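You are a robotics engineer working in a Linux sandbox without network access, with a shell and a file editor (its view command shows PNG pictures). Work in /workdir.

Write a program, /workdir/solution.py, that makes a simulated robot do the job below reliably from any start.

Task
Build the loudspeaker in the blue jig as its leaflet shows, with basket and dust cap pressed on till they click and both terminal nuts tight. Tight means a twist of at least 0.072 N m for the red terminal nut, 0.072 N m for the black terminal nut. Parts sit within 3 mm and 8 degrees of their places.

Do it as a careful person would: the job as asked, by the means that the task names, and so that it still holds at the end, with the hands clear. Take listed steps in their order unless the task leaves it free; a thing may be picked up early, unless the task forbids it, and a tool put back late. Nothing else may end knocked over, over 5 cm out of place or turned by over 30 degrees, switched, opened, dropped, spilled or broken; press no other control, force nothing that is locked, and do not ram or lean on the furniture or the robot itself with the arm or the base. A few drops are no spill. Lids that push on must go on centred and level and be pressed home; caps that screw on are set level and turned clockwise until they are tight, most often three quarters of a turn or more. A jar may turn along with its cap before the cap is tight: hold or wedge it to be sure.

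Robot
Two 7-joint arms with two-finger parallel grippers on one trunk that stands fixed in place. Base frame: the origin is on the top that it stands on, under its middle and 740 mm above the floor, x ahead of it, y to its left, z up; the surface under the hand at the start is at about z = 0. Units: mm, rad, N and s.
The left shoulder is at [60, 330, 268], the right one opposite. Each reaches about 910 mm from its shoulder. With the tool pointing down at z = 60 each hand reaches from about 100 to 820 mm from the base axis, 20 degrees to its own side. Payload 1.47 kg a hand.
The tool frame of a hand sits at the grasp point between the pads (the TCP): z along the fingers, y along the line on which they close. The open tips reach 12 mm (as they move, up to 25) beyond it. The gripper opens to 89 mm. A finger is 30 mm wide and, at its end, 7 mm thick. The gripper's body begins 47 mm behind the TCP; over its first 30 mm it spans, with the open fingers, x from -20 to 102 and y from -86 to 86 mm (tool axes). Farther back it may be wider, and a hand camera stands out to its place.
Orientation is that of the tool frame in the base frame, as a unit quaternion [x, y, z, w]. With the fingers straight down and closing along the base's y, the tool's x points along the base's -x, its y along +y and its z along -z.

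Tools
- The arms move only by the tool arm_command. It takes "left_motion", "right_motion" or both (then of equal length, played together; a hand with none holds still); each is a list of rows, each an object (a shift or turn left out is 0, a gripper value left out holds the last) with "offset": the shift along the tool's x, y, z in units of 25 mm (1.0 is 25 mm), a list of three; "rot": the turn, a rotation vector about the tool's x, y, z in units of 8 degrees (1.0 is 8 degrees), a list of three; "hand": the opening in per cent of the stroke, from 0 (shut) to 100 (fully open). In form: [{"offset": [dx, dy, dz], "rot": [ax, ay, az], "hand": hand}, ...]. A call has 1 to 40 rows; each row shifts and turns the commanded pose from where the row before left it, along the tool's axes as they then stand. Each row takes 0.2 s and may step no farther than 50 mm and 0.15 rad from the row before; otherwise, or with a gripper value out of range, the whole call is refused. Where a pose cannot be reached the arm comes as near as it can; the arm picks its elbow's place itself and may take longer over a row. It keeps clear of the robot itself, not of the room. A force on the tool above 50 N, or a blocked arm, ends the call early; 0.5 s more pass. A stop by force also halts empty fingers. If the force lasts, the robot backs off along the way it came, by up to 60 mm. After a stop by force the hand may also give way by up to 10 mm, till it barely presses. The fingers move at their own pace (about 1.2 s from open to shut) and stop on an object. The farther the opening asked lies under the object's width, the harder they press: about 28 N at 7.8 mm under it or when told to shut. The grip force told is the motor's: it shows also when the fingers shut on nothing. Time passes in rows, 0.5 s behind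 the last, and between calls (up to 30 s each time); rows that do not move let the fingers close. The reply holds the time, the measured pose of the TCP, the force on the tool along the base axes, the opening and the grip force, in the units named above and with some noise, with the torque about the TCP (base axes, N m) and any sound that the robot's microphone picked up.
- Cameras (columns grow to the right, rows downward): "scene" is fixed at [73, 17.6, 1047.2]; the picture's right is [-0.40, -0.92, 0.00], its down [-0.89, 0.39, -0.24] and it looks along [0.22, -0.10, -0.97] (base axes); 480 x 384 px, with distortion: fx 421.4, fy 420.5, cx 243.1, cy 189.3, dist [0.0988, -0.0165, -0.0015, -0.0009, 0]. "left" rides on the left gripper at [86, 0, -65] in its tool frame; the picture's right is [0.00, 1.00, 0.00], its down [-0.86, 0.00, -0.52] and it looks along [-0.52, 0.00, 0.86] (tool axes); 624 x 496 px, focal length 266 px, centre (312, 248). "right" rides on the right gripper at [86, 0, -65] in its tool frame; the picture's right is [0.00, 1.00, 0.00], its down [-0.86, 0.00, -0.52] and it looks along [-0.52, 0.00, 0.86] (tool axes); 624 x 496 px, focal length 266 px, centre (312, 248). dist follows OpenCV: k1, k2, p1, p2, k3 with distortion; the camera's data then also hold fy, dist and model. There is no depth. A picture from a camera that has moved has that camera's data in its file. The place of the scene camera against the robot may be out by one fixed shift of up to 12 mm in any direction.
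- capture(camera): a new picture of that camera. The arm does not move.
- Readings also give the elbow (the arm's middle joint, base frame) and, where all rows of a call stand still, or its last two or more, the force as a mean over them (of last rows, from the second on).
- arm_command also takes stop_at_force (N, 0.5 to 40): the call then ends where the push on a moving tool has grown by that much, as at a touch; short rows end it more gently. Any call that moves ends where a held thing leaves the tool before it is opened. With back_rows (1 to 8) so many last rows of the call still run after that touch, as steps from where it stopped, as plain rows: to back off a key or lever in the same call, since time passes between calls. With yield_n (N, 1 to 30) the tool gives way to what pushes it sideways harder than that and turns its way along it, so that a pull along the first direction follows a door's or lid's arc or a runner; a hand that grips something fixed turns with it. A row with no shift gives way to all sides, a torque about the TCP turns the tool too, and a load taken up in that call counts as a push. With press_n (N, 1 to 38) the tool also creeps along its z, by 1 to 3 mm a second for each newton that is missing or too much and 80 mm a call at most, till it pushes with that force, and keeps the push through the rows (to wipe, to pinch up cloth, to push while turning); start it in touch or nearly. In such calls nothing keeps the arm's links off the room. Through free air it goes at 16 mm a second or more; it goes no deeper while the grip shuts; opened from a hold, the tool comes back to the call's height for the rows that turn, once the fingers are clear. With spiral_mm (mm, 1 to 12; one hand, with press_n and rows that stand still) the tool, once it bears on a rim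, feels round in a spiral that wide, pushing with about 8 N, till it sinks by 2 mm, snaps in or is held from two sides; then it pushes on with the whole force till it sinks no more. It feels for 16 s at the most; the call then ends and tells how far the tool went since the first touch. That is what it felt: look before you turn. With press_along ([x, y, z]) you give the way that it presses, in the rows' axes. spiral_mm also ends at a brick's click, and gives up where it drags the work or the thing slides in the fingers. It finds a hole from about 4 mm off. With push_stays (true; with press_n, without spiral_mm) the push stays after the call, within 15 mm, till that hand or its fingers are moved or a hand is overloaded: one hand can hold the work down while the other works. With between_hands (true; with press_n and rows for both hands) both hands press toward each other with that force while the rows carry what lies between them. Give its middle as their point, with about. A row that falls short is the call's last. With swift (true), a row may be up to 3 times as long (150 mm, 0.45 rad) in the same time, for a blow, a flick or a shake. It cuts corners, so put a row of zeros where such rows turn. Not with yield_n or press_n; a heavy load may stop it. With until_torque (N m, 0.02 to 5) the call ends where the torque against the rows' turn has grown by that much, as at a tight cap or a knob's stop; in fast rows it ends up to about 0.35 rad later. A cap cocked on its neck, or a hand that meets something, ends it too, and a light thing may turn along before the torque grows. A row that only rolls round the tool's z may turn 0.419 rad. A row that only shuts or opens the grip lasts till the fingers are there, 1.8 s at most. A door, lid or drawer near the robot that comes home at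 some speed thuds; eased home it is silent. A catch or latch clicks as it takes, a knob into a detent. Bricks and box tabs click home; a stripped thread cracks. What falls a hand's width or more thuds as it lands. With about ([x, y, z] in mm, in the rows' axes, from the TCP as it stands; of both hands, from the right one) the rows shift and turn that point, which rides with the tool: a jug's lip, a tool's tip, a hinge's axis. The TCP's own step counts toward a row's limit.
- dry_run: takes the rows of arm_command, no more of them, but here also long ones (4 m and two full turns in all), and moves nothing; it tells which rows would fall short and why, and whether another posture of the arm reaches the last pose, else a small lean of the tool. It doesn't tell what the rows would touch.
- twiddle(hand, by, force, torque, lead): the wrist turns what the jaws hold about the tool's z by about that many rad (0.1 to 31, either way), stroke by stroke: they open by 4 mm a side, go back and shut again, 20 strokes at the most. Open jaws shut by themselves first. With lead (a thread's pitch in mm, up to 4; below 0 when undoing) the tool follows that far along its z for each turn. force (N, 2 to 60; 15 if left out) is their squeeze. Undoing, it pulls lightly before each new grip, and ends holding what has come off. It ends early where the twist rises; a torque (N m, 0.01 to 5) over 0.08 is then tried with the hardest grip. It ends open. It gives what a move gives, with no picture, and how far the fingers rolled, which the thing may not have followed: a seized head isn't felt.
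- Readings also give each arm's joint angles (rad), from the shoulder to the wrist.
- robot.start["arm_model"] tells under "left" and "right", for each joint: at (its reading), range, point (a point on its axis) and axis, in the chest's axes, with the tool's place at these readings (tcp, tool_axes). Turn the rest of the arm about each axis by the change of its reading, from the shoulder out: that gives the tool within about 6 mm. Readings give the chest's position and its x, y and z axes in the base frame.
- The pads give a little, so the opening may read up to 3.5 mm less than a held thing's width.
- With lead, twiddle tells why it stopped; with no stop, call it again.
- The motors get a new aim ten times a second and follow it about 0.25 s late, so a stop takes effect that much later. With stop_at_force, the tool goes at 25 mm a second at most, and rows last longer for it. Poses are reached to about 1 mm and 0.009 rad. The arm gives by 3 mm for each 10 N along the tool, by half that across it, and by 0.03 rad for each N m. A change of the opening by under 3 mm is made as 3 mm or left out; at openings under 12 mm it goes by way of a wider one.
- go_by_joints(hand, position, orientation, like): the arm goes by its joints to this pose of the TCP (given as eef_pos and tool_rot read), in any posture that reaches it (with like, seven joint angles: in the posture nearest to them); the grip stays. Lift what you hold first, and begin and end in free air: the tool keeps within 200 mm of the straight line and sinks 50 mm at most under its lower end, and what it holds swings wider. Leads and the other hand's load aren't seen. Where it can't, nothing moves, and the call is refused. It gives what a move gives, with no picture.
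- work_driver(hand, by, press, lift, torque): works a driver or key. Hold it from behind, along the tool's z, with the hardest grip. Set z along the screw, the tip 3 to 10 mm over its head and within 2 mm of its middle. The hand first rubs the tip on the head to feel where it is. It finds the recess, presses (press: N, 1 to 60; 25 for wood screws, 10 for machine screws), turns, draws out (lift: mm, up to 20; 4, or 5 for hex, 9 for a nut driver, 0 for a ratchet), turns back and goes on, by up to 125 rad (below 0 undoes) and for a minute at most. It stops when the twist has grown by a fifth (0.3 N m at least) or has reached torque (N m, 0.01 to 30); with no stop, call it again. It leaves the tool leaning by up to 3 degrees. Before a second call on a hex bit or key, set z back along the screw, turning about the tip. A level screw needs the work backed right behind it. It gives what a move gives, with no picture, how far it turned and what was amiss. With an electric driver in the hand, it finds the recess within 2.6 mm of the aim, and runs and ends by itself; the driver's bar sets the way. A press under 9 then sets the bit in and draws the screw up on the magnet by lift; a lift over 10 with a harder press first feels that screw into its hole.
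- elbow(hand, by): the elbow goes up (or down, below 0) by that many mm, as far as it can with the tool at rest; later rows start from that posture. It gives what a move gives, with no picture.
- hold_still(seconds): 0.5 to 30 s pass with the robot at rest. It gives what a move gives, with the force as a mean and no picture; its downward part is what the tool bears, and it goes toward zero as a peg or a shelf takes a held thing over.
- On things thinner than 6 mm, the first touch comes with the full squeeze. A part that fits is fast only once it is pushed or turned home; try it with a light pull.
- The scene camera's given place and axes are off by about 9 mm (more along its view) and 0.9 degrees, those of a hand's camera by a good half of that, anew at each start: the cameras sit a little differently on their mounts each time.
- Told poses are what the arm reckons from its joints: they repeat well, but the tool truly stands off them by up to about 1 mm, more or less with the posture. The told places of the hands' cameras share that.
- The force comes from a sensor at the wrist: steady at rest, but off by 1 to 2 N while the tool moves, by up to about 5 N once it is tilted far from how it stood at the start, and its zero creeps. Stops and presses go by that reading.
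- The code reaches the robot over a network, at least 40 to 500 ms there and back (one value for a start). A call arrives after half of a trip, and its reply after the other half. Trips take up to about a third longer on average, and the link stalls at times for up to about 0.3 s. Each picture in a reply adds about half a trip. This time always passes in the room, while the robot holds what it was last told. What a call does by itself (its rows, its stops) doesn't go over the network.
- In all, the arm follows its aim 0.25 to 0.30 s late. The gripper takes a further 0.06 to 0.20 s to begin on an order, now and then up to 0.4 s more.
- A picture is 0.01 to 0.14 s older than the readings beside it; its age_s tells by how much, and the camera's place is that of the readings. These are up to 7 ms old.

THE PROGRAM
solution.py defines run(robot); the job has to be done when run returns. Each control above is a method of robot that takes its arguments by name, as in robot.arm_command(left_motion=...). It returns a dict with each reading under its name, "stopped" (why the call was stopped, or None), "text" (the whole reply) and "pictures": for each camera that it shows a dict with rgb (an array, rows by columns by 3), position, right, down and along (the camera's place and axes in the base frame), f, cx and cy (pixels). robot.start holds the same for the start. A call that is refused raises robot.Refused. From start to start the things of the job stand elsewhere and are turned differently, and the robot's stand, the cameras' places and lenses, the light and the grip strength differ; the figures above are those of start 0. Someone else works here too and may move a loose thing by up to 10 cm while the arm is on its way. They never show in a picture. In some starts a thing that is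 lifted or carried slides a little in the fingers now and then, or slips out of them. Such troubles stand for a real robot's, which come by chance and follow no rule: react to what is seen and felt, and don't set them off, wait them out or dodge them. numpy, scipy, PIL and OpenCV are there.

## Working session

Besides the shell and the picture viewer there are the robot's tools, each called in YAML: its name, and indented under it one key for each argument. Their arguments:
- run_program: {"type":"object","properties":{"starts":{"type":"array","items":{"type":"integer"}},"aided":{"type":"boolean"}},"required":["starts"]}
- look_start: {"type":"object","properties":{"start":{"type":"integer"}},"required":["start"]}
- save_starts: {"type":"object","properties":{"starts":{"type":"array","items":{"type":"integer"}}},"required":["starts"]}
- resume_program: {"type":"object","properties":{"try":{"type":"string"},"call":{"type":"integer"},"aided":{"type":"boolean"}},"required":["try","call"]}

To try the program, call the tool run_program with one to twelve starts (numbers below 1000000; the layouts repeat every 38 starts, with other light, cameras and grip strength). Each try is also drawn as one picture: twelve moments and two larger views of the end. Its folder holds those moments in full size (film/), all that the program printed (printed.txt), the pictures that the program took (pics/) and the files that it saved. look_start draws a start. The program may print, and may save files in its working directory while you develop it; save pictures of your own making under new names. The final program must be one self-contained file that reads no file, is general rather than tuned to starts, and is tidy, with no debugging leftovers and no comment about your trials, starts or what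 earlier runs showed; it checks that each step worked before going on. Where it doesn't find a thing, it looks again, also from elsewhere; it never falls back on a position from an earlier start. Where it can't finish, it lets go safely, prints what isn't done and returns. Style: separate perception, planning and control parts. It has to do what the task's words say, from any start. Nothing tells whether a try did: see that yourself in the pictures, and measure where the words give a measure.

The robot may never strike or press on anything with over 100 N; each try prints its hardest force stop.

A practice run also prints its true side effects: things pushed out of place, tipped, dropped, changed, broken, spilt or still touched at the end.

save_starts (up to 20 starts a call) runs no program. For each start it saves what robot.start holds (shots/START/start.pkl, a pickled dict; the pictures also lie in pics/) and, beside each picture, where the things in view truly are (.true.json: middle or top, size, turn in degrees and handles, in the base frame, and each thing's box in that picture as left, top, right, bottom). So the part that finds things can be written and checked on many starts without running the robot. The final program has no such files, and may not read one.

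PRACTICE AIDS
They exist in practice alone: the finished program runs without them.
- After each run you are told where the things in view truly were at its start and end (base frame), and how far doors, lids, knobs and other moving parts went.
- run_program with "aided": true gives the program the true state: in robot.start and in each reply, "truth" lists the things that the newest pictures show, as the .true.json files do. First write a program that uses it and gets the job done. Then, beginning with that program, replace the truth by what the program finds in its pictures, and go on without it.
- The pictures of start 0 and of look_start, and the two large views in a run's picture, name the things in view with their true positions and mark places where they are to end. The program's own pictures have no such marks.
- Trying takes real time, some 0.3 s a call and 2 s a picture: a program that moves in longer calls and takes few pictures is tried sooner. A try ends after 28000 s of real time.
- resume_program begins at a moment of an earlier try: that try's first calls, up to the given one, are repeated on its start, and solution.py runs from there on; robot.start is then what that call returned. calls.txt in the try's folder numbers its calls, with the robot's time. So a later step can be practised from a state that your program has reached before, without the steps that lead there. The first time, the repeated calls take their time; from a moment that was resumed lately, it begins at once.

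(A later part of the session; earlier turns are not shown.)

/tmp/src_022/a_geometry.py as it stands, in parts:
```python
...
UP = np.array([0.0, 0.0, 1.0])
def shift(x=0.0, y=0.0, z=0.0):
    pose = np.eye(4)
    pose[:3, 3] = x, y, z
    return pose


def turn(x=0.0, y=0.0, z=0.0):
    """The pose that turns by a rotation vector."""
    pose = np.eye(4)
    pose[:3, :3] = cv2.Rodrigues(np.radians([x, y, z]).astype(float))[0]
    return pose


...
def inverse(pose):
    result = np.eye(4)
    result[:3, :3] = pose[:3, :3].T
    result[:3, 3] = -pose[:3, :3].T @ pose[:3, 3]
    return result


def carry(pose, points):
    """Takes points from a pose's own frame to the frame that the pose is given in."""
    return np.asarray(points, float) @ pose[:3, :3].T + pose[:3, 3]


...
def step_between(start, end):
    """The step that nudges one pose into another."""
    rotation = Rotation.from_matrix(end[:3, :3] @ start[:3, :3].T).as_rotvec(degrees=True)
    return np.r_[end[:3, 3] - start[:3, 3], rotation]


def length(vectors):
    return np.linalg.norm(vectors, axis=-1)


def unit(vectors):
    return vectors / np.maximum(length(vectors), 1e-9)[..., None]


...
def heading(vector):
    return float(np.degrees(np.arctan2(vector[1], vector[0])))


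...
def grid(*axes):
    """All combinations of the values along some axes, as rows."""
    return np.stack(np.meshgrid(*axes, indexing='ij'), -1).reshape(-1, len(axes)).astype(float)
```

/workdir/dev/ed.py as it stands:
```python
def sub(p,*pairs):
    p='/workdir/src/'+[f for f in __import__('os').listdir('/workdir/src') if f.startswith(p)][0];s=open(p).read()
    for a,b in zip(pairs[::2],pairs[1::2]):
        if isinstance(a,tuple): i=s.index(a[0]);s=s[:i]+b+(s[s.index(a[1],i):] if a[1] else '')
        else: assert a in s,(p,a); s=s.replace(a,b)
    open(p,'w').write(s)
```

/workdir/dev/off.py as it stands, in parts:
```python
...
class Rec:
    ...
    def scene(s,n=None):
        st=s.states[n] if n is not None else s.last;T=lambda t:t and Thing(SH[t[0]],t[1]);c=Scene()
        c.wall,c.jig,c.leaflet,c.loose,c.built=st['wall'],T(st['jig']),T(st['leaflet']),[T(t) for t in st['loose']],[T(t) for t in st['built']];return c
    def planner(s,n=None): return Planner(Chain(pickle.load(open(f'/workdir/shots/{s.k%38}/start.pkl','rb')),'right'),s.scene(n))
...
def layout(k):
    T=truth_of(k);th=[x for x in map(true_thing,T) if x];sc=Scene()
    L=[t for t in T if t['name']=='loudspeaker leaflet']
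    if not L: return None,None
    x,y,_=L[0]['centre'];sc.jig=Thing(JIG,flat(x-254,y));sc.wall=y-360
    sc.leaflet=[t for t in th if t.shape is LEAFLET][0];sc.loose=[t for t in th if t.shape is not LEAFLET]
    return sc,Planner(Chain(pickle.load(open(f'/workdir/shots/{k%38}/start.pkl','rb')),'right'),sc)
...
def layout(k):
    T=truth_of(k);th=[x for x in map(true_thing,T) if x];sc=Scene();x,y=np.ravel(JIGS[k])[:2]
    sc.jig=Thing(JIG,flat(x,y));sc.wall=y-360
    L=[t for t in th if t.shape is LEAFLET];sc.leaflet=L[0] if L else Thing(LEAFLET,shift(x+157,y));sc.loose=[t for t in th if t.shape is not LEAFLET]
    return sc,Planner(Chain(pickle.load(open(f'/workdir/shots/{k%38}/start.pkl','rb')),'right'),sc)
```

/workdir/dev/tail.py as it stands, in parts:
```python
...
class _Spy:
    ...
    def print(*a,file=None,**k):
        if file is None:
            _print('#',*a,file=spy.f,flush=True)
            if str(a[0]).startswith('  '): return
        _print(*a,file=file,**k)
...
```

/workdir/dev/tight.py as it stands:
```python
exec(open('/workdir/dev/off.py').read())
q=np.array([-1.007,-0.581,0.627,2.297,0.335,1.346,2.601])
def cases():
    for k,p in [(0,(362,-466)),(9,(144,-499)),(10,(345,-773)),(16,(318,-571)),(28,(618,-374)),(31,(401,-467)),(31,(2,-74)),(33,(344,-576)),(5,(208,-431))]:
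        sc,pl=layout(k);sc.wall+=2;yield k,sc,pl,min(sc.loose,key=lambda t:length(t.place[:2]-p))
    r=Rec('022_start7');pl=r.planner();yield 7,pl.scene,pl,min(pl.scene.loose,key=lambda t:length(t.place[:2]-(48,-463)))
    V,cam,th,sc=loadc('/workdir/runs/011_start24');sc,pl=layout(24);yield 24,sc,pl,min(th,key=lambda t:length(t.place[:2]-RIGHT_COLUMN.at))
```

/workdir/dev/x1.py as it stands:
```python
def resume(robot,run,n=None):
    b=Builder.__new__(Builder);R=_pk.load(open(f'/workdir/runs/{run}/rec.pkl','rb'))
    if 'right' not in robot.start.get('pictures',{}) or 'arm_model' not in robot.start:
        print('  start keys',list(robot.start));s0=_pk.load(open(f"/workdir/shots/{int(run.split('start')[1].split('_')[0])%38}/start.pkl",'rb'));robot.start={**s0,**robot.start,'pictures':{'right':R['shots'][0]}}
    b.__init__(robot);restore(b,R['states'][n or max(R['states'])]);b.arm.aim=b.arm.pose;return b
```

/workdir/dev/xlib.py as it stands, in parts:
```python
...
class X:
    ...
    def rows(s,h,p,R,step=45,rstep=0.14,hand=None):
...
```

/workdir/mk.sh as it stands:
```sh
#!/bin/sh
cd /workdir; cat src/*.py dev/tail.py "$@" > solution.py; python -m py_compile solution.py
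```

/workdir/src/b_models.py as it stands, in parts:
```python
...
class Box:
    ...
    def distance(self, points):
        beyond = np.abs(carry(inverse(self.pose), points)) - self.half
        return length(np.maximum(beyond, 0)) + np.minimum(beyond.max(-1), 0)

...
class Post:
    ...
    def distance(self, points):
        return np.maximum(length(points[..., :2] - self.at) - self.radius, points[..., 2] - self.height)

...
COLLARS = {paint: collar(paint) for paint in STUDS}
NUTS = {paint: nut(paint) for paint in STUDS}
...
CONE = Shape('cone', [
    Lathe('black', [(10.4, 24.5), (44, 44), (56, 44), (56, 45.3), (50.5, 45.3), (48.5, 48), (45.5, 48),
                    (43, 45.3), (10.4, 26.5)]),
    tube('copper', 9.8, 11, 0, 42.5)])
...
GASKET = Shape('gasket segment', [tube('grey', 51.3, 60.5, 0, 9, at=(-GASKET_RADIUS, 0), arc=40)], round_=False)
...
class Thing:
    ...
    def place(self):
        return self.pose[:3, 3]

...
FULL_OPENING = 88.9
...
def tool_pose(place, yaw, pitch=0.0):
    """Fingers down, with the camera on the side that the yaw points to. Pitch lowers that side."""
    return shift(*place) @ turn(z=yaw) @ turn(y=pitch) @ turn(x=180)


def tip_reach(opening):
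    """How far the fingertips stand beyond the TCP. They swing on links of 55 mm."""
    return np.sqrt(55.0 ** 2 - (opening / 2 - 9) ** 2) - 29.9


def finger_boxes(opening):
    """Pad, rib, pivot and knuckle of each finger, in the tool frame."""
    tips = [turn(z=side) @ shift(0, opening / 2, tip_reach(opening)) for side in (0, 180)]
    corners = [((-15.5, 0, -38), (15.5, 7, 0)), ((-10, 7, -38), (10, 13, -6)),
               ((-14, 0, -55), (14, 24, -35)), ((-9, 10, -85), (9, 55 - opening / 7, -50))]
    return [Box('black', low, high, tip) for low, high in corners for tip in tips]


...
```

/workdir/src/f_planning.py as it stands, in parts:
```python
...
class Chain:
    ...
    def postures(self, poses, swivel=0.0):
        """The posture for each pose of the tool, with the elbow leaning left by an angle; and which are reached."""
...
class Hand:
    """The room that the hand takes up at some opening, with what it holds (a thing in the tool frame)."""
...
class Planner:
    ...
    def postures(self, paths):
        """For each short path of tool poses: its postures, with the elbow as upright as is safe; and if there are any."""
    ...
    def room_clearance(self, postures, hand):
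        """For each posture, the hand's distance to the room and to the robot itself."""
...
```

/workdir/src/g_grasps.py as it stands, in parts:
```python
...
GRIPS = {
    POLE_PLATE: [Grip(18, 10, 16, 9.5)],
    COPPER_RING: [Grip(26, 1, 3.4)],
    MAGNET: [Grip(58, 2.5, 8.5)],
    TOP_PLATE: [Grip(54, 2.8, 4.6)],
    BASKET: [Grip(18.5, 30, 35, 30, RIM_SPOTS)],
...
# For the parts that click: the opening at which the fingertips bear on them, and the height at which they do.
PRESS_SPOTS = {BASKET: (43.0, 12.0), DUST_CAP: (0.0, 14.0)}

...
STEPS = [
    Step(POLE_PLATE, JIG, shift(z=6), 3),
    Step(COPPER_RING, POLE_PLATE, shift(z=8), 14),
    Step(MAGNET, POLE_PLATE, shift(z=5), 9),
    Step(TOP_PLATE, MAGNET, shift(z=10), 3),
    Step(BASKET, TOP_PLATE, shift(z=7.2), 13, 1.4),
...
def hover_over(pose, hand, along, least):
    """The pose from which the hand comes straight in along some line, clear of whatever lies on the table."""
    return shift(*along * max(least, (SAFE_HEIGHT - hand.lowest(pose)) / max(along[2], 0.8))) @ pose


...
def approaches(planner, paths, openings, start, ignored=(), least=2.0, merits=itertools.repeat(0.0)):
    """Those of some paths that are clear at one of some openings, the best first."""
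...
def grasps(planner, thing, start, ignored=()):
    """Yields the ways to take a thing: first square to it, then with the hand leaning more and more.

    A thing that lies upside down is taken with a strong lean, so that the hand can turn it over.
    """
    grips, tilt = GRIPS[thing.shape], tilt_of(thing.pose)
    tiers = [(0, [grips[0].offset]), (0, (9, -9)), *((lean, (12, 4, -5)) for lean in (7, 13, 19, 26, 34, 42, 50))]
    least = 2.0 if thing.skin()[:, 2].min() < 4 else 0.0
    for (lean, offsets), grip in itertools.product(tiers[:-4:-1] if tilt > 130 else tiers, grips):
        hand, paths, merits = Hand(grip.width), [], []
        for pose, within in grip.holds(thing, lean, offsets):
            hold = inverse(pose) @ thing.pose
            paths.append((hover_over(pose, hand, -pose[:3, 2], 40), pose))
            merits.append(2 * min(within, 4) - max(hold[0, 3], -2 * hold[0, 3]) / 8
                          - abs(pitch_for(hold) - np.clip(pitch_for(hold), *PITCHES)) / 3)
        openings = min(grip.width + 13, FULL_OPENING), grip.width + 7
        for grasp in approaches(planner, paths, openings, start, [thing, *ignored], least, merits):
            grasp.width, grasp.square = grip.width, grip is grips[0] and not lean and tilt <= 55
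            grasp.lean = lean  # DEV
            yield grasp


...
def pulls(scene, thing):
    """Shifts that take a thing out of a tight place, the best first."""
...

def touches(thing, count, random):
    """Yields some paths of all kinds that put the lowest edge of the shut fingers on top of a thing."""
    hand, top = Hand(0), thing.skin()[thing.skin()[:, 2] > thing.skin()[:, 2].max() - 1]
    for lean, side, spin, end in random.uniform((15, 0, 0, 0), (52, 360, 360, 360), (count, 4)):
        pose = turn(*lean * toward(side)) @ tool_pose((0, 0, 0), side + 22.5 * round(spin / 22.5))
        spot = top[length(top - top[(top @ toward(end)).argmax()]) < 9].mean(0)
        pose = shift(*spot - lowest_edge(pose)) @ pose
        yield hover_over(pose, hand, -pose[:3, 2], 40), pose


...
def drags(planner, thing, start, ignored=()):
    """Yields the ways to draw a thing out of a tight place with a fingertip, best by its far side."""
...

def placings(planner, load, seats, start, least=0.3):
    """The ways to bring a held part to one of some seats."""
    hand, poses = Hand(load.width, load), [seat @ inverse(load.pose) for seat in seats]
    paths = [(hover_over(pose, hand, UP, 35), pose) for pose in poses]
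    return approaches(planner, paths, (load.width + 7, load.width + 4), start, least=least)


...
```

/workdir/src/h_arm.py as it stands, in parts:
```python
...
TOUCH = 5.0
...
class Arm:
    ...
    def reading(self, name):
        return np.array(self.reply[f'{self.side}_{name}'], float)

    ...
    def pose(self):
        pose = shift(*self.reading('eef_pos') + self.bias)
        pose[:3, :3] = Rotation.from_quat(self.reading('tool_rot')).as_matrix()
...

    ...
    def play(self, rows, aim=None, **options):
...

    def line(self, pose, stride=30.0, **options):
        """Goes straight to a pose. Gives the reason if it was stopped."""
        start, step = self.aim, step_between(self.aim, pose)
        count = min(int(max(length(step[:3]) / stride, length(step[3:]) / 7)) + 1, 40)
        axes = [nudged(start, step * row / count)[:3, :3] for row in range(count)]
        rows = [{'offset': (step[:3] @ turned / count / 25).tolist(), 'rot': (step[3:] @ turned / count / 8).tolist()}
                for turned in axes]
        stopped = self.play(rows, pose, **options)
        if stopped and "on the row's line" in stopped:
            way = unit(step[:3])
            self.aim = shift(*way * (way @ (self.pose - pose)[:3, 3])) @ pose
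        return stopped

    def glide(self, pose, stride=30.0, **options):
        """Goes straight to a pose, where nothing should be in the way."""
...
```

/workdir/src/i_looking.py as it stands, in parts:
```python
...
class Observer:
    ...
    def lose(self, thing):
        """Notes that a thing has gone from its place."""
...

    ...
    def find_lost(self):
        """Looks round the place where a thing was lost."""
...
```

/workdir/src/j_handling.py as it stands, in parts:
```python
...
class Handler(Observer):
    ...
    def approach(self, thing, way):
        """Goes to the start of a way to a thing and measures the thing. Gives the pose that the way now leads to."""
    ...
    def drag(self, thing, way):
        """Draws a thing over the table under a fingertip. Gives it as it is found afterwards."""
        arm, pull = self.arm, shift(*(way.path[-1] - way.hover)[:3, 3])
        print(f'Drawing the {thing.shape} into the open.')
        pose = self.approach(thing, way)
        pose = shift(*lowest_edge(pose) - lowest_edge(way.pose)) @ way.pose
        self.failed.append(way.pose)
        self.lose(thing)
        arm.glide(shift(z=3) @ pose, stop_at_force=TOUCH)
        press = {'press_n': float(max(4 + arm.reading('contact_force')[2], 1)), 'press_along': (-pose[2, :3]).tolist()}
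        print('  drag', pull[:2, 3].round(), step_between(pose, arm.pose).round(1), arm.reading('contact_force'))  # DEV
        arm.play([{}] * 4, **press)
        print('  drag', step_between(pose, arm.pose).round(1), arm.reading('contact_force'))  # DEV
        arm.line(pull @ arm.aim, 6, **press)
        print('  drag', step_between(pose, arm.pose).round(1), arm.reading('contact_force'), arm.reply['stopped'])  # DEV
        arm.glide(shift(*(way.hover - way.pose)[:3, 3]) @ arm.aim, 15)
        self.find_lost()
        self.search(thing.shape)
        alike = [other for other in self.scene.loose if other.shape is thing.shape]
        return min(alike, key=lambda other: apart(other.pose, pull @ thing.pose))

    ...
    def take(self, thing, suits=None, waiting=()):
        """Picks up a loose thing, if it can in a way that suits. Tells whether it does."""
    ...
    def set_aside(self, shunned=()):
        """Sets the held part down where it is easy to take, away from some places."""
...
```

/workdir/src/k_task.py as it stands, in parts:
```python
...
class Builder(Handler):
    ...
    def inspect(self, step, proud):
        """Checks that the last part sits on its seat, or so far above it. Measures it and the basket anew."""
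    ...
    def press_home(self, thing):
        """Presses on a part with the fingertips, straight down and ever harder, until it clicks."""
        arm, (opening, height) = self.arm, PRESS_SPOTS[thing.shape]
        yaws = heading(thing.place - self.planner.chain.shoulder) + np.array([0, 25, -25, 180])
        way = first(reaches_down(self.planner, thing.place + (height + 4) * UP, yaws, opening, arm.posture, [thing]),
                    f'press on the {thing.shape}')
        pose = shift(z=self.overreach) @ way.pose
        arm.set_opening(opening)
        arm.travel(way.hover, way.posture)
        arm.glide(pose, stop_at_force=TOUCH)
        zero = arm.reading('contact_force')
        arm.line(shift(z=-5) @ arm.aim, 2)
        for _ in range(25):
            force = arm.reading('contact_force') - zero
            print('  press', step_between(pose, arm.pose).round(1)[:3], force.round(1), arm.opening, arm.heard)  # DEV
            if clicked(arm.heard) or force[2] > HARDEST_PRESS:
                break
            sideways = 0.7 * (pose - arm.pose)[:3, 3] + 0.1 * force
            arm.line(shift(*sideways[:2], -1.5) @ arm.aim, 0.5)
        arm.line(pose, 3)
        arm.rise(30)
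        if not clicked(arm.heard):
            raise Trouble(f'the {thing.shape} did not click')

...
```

```bash
cd /workdir && cat > /tmp/e.py <<'E'
exec(open('/workdir/dev/ed.py').read())
sub('g_','BASKET: (43.0, 12.0)','BASKET: (33.0, 12.0)')
sub('h_','''    def line(self, pose, stride=30.0, **options):
        """Goes straight to a pose. Gives the reason if it was stopped."""''','''    def line(self, pose, stride=30.0, opening=None, **options):
        """Goes straight to a pose. Gives the reason if it was stopped."""''',
'''        stopped = self.play(rows, pose, **options)
''','''        if opening:
            rows[0]['hand'] = 100 * opening / FULL_OPENING
        stopped = self.play(rows, pose, **options)
''')
sub('k_','''            arm.line(shift(*sideways[:2], -1.5) @ arm.aim, 0.5)
        arm.line(pose, 3)
''','''            arm.line(shift(*sideways[:2], -1.5) @ arm.aim, 0.5, opening and arm.opening)
        arm.line(pose, 3, opening and (opening + arm.opening) / 2)
''','''ever harder, until it clicks."""''','''ever harder, until it clicks.

        The load spreads open fingers a little. The opening asked follows that, or they would jerk back.
        """''')
E
python /tmp/e.py; cat > dev/x2.py <<'E'
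def experiment(robot):
    b=resume(robot,'022_start3',227);b.arm.heard=''
    b.press_home(b.scene.built[-1]);b.inspect(STEPS[4],0)
    t=min(b.scene.loose,key=lambda t:length(t.place[:2]-(423,-676)))
    t=b.drag(t,next(drags(b.planner,t,b.arm.posture)))
    GRIPS[GASKET].pop(0);b.take(t);b.set_aside()
    t=[t for t in b.scene.loose if t.shape is COLLARS['black']][0]
    b.drag(t,next(drags(b.planner,t,b.arm.posture)))
    t=[t for t in b.scene.loose if t.shape is NUTS['red']][0]
    b.drag(t,next(drags(b.planner,t,b.arm.posture)))
E
./mk.sh dev/x1.py dev/x2.py
```

```text
(no output)
```

resume_program:
  try: "022_start3"
  call: 227

```text
start 3: the program ran to its end; ended at 595 s after 99 calls; force stops 0; side effects: none; picture: runs/024_start3/film.png
truly, at the start (base frame, mm): pole plate middle [262.0, -225.0, 11.0], turned -46.0 degrees; ring magnet middle [402.0, -173.0, 6.0], turned -122.0 degrees; top plate middle [198.0, -317.0, 6.0], turned -75.0 degrees; red terminal collar middle [402.0, -577.0, 4.0], turned 74.0 degrees; black terminal collar middle [514.0, -458.0, 4.0], turned 92.0 degrees; yellow spider middle [435.0, -475.0, 4.0], turned -117.0 degrees; speaker cone middle [166.0, -551.0, 24.0], turned -38.0 degrees; gasket segment middle [425.0, -670.0, 5.0], turned 157.0 degrees; gasket segment middle [217.0, -609.0, 5.0], turned 117.0 degrees; gasket segment middle [458.0, -409.0, 5.0], turned -178.0 degrees; gasket segment middle [320.0, -560.0, 5.0], turned -69.0 degrees; speaker basket middle [341.0, -4.0, 29.0], turned -100.0 degrees; red terminal nut middle [172.0, -423.0, 6.0], turned 150.0 degrees; black terminal nut middle [332.0, -417.0, 6.0], turned 169.0 degrees; dust cap middle [500.0, -272.0, 7.0],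 turned -30.0 degrees; brass thumb nut middle [330.0, 105.0, 6.0], turned -90.0 degrees
truly, at the end (base frame, mm): pole plate middle [385.0, -335.0, 17.0], turned -77.0 degrees; ring magnet middle [385.0, -334.0, 17.0], turned -152.0 degrees; top plate middle [385.0, -334.0, 26.0], turned -75.0 degrees; red terminal collar middle [402.0, -577.0, 4.0], turned 74.0 degrees; black terminal collar middle [474.0, -436.0, 4.0], turned 91.0 degrees; yellow spider middle [435.0, -475.0, 4.0], turned -117.0 degrees; speaker cone middle [166.0, -551.0, 24.0], turned -38.0 degrees; gasket segment middle [427.0, -666.0, 5.0], turned 160.0 degrees; gasket segment middle [217.0, -609.0, 5.0], turned 117.0 degrees; gasket segment middle [458.0, -409.0, 5.0], turned -178.0 degrees; gasket segment middle [314.0, -568.0, 5.0], turned -75.0 degrees; speaker basket middle [372.0, -334.0, 57.0], turned -90.0 degrees; red terminal nut middle [172.0, -423.0, 6.0], turned 150.0 degrees; black terminal nut middle [332.0, -417.0, 6.0], turned 169.0 degrees; dust cap middle [500.0, -272.0, 7.0], turned -30.0 degrees; two-way speaker leaflet middle [639.0, 390.0, 133.0], turned -90.0 degrees
Drawing the gasket segment into the open.
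Drawing the black collar into the open.
Drawing the red nut into the open.
cpu 38
```

```bash
cd /workdir && ./pr 024
```

```text
press [-0.1 -0.1 -4.8] [0 -0.1 -0.4] 33.5 
press [0.4 -0.2 -5.1] [-0.6 0.4 2.3] 33.5 
press [0.7 -0.1 -5.1] [-0.3 0.1 6] 33.5 
press [1.2 -0.1 -5.3] [-0.9 0.2 8.4] 33.5 
press [1.2 0.1 -5.4] [-1.1 -0.1 12.1] 33.5 
press [1.1 0.1 -5.5] [-1 0.1 16] 34.0 
press [1.1 0 -5.6] [-0.5 0.6 17.8] 34.5 
press [0.9 0.3 -5.8] [-0.5 -0.3 19] 34.5 
press [0.5 0.2 -6.6] [-0.1 0.8 21.1] 34.5 snap
built basket [-0.9 0.3 0.2 -0.2 0 0.4] 0.79 True
Drawing the gasket segment into the open.
locate gasket segment [0 0.3 -0.6 0 0 -0.6] [420.7 -674.8 -0.6] 0.92
drag [-42 74.] [-0.5 -0.5 2.5 -0.2 -0.1 -0.1] [-0.4 -0.1 0.4]
drag [-0.3 -0.5 -0.4 -0.2 -0.2 -0.1] [-0.6 0.2 4.7]
drag [-43.4 73.4 -9.2 -0.2 0 0.1] [0.6 -1.2 4.1] None
found gasket segment [423 -671 0.] 0 0.88
locate gasket segment [0.3 -0.2 -0.2 0 0 -0.1] [323.5 -558.3 -0.2] 0.92
down gasket segment lean 0 77.8 False [0 0.2 -0.6 0.1 0.1 0.1] 0.93
load 78.5 [0.4 0 0 0 0 -0.2] 0.95 [-0.3 0.1 0.9 0.2 -0.7 0] 0.94
aside [309 -569 17.] 0 [0.3 -0.2 -0.4 0 0 -0.1]
Drawing the black collar into the open.
locate black collar [0.2 0.4 0.5] [512.1 -458.7 -0.2] 0.96
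drag [-43 25.] [0.2 0.7 2.8 -0.2 0 -0.1] [0.5 -0.5 0.7]
drag [0.6 0.4 -1.7 -0.1 -0.1 -0.1] [0.2 -1 2.8]
drag [-42.7 25.5 -1.9 -0.1 -0.2 0] [0.7 -0.8 2.8] None
found black collar [472 -437 0] 0 0.96
Drawing the red nut into the open.
locate red nut [0.2 -0.3 -0.4] [170.9 -423.4 0.5] 0.98
drag [85 0.] [-0.3 0.4 3 0.1 0 0.1] [0.1 -0.9 1.2]
drag [0.2 0.4 1.3 0 -0.1 0.2] [0.2 -0.8 0.9]
drag [84.6 0.1 -10.7 -0.1 0 0.2] [0 -0.9 0.5] None
found red nut [170 -423 1.] 0 0.96
```

```bash
cd /workdir && cat > /tmp/e.py <<'E'
exec(open('/workdir/dev/ed.py').read())
sub('g_',('def touches(','def placings'),'''def hooks(thing, pull):
    """Yields poses that put an edge of the shut fingers just behind a thing, each with how well it will lead it."""
    skin, fingers, ahead = thing.skin()[::3], finger_boxes(0)[:4], unit(pull)
    level = max(skin[:, 2].max() - 4.5, skin[:, 2].min() + 1.5)
    skews, sides = ((0, 20, -20, 180), [0]) if thing.shape.round else (range(-90, 91, 30), (0, 25, -25))
    backs = np.arange(0, thing.shape.radius + 20)[:, None] * ahead
    for lean, skew, spin, side in grid((20, 34, 47), skews, range(0, 360, 90), sides):
        pose = turn(z=heading(pull) + skew) @ turn(y=lean) @ tool_pose((0, 0, 0), spin)
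        tips = carry(pose, grid((-15, 15), (-7, 7), [tip_reach(0)]))
        edge = tips[np.argsort(tips[:, 2])[:2]].mean(0)
        pose = shift(*np.r_[skin.mean(0)[:2], level] + side * np.cross(UP, ahead) - edge) @ pose
        gaps = np.min([box.distance(carry(inverse(pose), skin + backs[:, None])) for box in fingers], (0, 2))
        if gaps.min() < 0 < gaps[-1] - 2:
            yield shift(*-backs[np.flatnonzero(gaps < 2)[-1] + 1]) @ pose, -abs(skew) / 20 - abs(side) / 8


def drags(planner, thing, start, ignored=()):
    """Yields the ways to draw a thing out of a tight place with the fingertips."""
    hand = Hand(0)
    for pull in pulls(planner.scene, thing):
        paths, merits = [], []
        for pose, merit in hooks(thing, pull):
            hover = hover_over(pose, hand, -pose[:3, 2], 40)
            paths.append((hover, *(shift(*pull * part / 4) @ pose for part in range(5)), shift(*pull) @ hover))
            merits.append(merit)
        yield from approaches(planner, paths, [0], start, [thing, *ignored], 1.0, merits)


''','(12, 4, -5)) for lean in (7, 13, 19, 26, 34, 42, 50))','(12, 8, 2, -5)) for lean in (8, 16, 25, 34, 42, 50))')
sub('j_',("        pose = self.approach(thing, way)\n","        self.find_lost()\n        self.search"),'''        before = thing.middle
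        self.approach(thing, way)
        pose = shift(*(thing.middle - before)[:2]) @ way.pose @ shift(z=-self.overreach)
        self.failed.append(way.pose)
        self.lose(thing)
        arm.glide(pose, stop_at_force=TOUCH)
        print('  drag', pull[:2, 3].round(), step_between(pose, arm.pose).round(1), arm.reading('contact_force'))  # DEV
        arm.line(pull @ pose, 10, stop_at_force=TOUCH)
        print('  drag', step_between(pose, arm.pose).round(1), arm.reading('contact_force'), arm.reply['stopped'])  # DEV
        arm.glide(shift(*(way.hover - way.pose)[:3, 3]) @ arm.aim, 15)
''',"over the table under a fingertip","over the table with the fingertips")
E
python /tmp/e.py; cat > /tmp/a.py <<'E'
exec(open('/workdir/dev/tight.py').read())
for k in (0,2,3,5,6,7):
    sc=Rec(f'022_start{k}').scene();s0=layout(k)[0];print(k,round(sc.wall-s0.wall,1),(sc.jig.place-s0.jig.place).round(1),step_between(s0.leaflet.pose,sc.leaflet.pose).round(1))
for k,sc,pl,t in cases():
    if t.shape.round: t.pose=shift(*t.place)
    I=[o for o in sc.loose if o.shape is CONE and k in(10,24)];g=next(grasps(pl,t,q,I),None)
    t1=time.time();d=next(drags(pl,t,q,I),None)
    print(k,t.shape,t.place.round(),g and g.lean,round(time.time()-t1),*(((d.path[-2]-d.pose)[:2,3].round(),(carry(d.pose,(0,0,24))-t.place).round(),d.pose[:3,2],d.pose[:3,0],round(d.merit,1),pl.room_clearance(pl.postures([d.path])[0][0],Hand(0)).min().round(1)) if d else ()))
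E
time python /tmp/a.py
```

```text
0 1.5 [ 0.9 -0.1  0.1] [ 9.6 22.5 -0.1  0.   0.  -0.9]
2 2.5 [ 0.7  0.6 -0.2] [ 1.5 90.1  0.1  0.   0.  -0. ]
3 2.0 [-1.8 -0.6  0. ] [  8.6 -22.3   0.2   0.    0.   -0.2]
5 0.0 [ 0.4 -0.4 -0. ] [ 0.8 -3.3  0.2  0.   0.  -0.1]
6 1.0 [-47.7  -0.4   0.2] [0.6 5.  0.4 0.  0.  0.3]
7 2.0 [0.1 0.5 0. ] [ 0.2  0.4  0.8  0.   0.  -0. ]
0 gasket segment [ 362. -466.    0.] None 31
9 gasket segment [ 144. -499.    0.] None 3 [74. 42.] [-27.  13.  16.] [-0.63 -0.37 -0.68] [-0.59 -0.34  0.73] 3.0 24.3
10 black collar [ 345. -773.    0.] None 6
16 red collar [ 318. -571.    0.] 42 6
28 black nut [ 618. -374.    0.] None 8
31 gasket segment [ 401. -467.    0.] None 20 [-50.   0.] [47. 22.  7.] [-0.   -0.34 -0.94] [-1.  0. -0.] -3.3 7.0
31 black nut [  2. -74.   0.] None 8
33 gasket segment [ 344. -576.    0.] 50 33
5 gasket segment [ 208. -431.    0.] 50 3 [74. 42.] [-20. -12.   9.] [-0.48 -0.28 -0.83] [-0.5   0.87 -0.  ] 9.5 18.5
7 gasket segment [  51. -458.   -2.] 50 2 [-125.    0.] [40. -4. 16.] [ 0.73 -0.   -0.68] [ 0.68 -0.    0.73] 5.5 23.3
24 gasket segment [  56. -250.    0.] 34 16 [108.  62.] [-52.  -3.  16.] [-0.37 -0.63 -0.68] [-0.34 -0.59  0.73] -5.9 17.8
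real	2m33.745s
user	2m32.795s
sys	0m0.670s
```

```bash
cd /workdir && ls && wc -l src/*.py && cat mk.sh && cat dev/tail.py && cat dev/ed.py && cat pr lg
```

```text
__pycache__
dev
lg
mk.sh
pics
pr
runs
shots
solution.py
src
start0
v
   114 src/a_geometry.py
   279 src/b_models.py
   242 src/c_vision.py
   228 src/d_finding.py
   117 src/e_scene.py
   247 src/f_planning.py
   281 src/g_grasps.py
   119 src/h_arm.py
   125 src/i_looking.py
   216 src/j_handling.py
   211 src/k_task.py
  2179 total
#!/bin/sh
cd /workdir; cat src/*.py dev/tail.py "$@" > solution.py; python -m py_compile solution.py


# ---- development wrapper
import pickle as _pk, time as _time, traceback as _tb
np.set_printoptions(suppress=True, linewidth=200)
_S=[];_N=[];_B=[]
def NOTE(tag,thing,views,others=()): _N.append((tag,thing.shape.name,thing.pose.copy(),[v.index for v in views],views[0].camera.mount.copy() if views else None,[(o.shape.name,o.pose.copy()) for o in others]))
_vi=Arm.view_in
def _view_in(self,reply):
    v=_vi(self,reply);p=dict(reply['pictures'][self.side],w=self.opening,tag='',truth=reply.get('truth'),call=self.robot.n);p['rgb']=cv2.imencode('.png',v.rgb)[1];v.index=len(_S);_S.append(p);return v
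Arm.view_in=_view_in
_bi=Builder.__init__
def _init(self,robot): _bi(self,robot);_B.append(self)
Builder.__init__=_init
def _state(b):
    T=lambda t:t and (t.shape.name,t.pose.copy());s=b.scene
    return dict(wall=s.wall,jig=T(s.jig),leaflet=T(s.leaflet),loose=[T(t) for t in s.loose],built=[T(t) for t in s.built],load=T(b.scene.load),mount=b.camera.mount,hue=b.camera.table_hue,bias=b.arm.bias,over=b.overreach,q=b.arm.posture)
def restore(b,st):
    SH={s.name:s for s in STOCK+[JIG,LEAFLET]};T=lambda t:t and Thing(SH[t[0]],t[1]);s=b.scene
    s.wall,s.jig,s.leaflet,s.loose,s.built=st['wall'],T(st['jig']),T(st['leaflet']),[T(t) for t in st['loose']],[T(t) for t in st['built']]
    b.scene.load=st['load'] and Load(SH[st['load'][0]],st['load'][1],GRIPS[SH[st['load'][0]]][0].width);b.camera.mount=st['mount'];b.camera.table_hue=st['hue'];b.arm.bias=st['bias'];b.overreach=st['over']
class _Spy:
    def __init__(s,r): s.r=r;s.start=r.start;s.Refused=r.Refused;s.n=0;s.f=open('log.txt','w');s.states={}
    def __getattr__(s,name):
        def call(**k):
            if _B: s.states[s.n]=_state(_B[-1])
            a={x:(y if not x.endswith('motion') else (len(y),{p:np.round(q,3).tolist() for p,q in y[0].items()})) for x,y in k.items() if x not in('orientation',)}
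            a={x:(np.round(y,2).tolist() if x in('position','like') else y) for x,y in a.items()}
            try: r=getattr(s.r,name)(**k)
            except s.Refused as e: print('REFUSED',name,a,e,file=s.f,flush=True);print('  REFUSED',name,e);raise
            s.n+=1;extra=[l for l in r['text'].split('\n') if not re.match(r'(left_|right_|chest|t:|picture)',l)]
            print(s.n,name,a,'->',*[r.get(x) for x in('t','right_eef_pos','right_contact_force','right_torque','right_width','right_finger_force','right_joint angles')],extra,file=s.f,flush=True) if name!='capture' else print(s.n,'capture',len(_S),file=s.f)
            return r
        return call
_run=run;_print=print
def run(robot):
    global print
    spy=_Spy(robot)
    def print(*a,file=None,**k):
        if file is None:
            _print('#',*a,file=spy.f,flush=True)
            if str(a[0]).startswith('  '): return
        _print(*a,file=file,**k)
    try: (globals().get('experiment') or _run)(spy)
    finally:
        _pk.dump(dict(shots=_S,notes=_N,states=spy.states),open('rec.pkl','wb'));_print('cpu',round(_time.process_time()))
def sub(p,*pairs):
    p='/workdir/src/'+[f for f in __import__('os').listdir('/workdir/src') if f.startswith(p)][0];s=open(p).read()
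    for a,b in zip(pairs[::2],pairs[1::2]):
        if isinstance(a,tuple): i=s.index(a[0]);s=s[:i]+b+(s[s.index(a[1],i):] if a[1] else '')
        else: assert a in s,(p,a); s=s.replace(a,b)
    open(p,'w').write(s)
#!/bin/sh
grep '^#' /workdir/runs/$1*/log.txt | sed -E 's/^# +//; s/ +/ /g; s/\[ /[/g; s/-0\. /0 /g; s/([0-9])\. /\1 /g; s/ \]/]/g; s/-0\.\]/0]/g; s/ 0 0 0\]/]/g' | cut -c1-${2:-170}
#!/bin/sh
# lg RUN FROM TO : compact call log
sed -E "s/\"right joints allow[^\"]*\",? ?//; s/'right_motion': //; s/'hand': 'right', //; s/'like': \[[^]]*\]//; s/'rot': \[-?0.0, -?0.0, -?0.0\]//; s/; the commanded pose[^'\"]*//; s/ \(right hand\)//; s/the force on the tool changed by as much as was asked/force/; s/arm_command/ac/; s/go_by_joints/gj/; s/\[[-0-9., ]*\] (\[[^0-9-].*|\[\])$/\1/; s/'offset': //; s/, /,/g" /workdir/runs/$1*/log.txt | awk -v a=${2:-0} -v b=${3:-99999} '$1+0>0{n=$1} n>=a&&n<=b' | grep -v -e ' capture ' -e 'ac {(1,{})}' | cut -c1-${4:-220}
```

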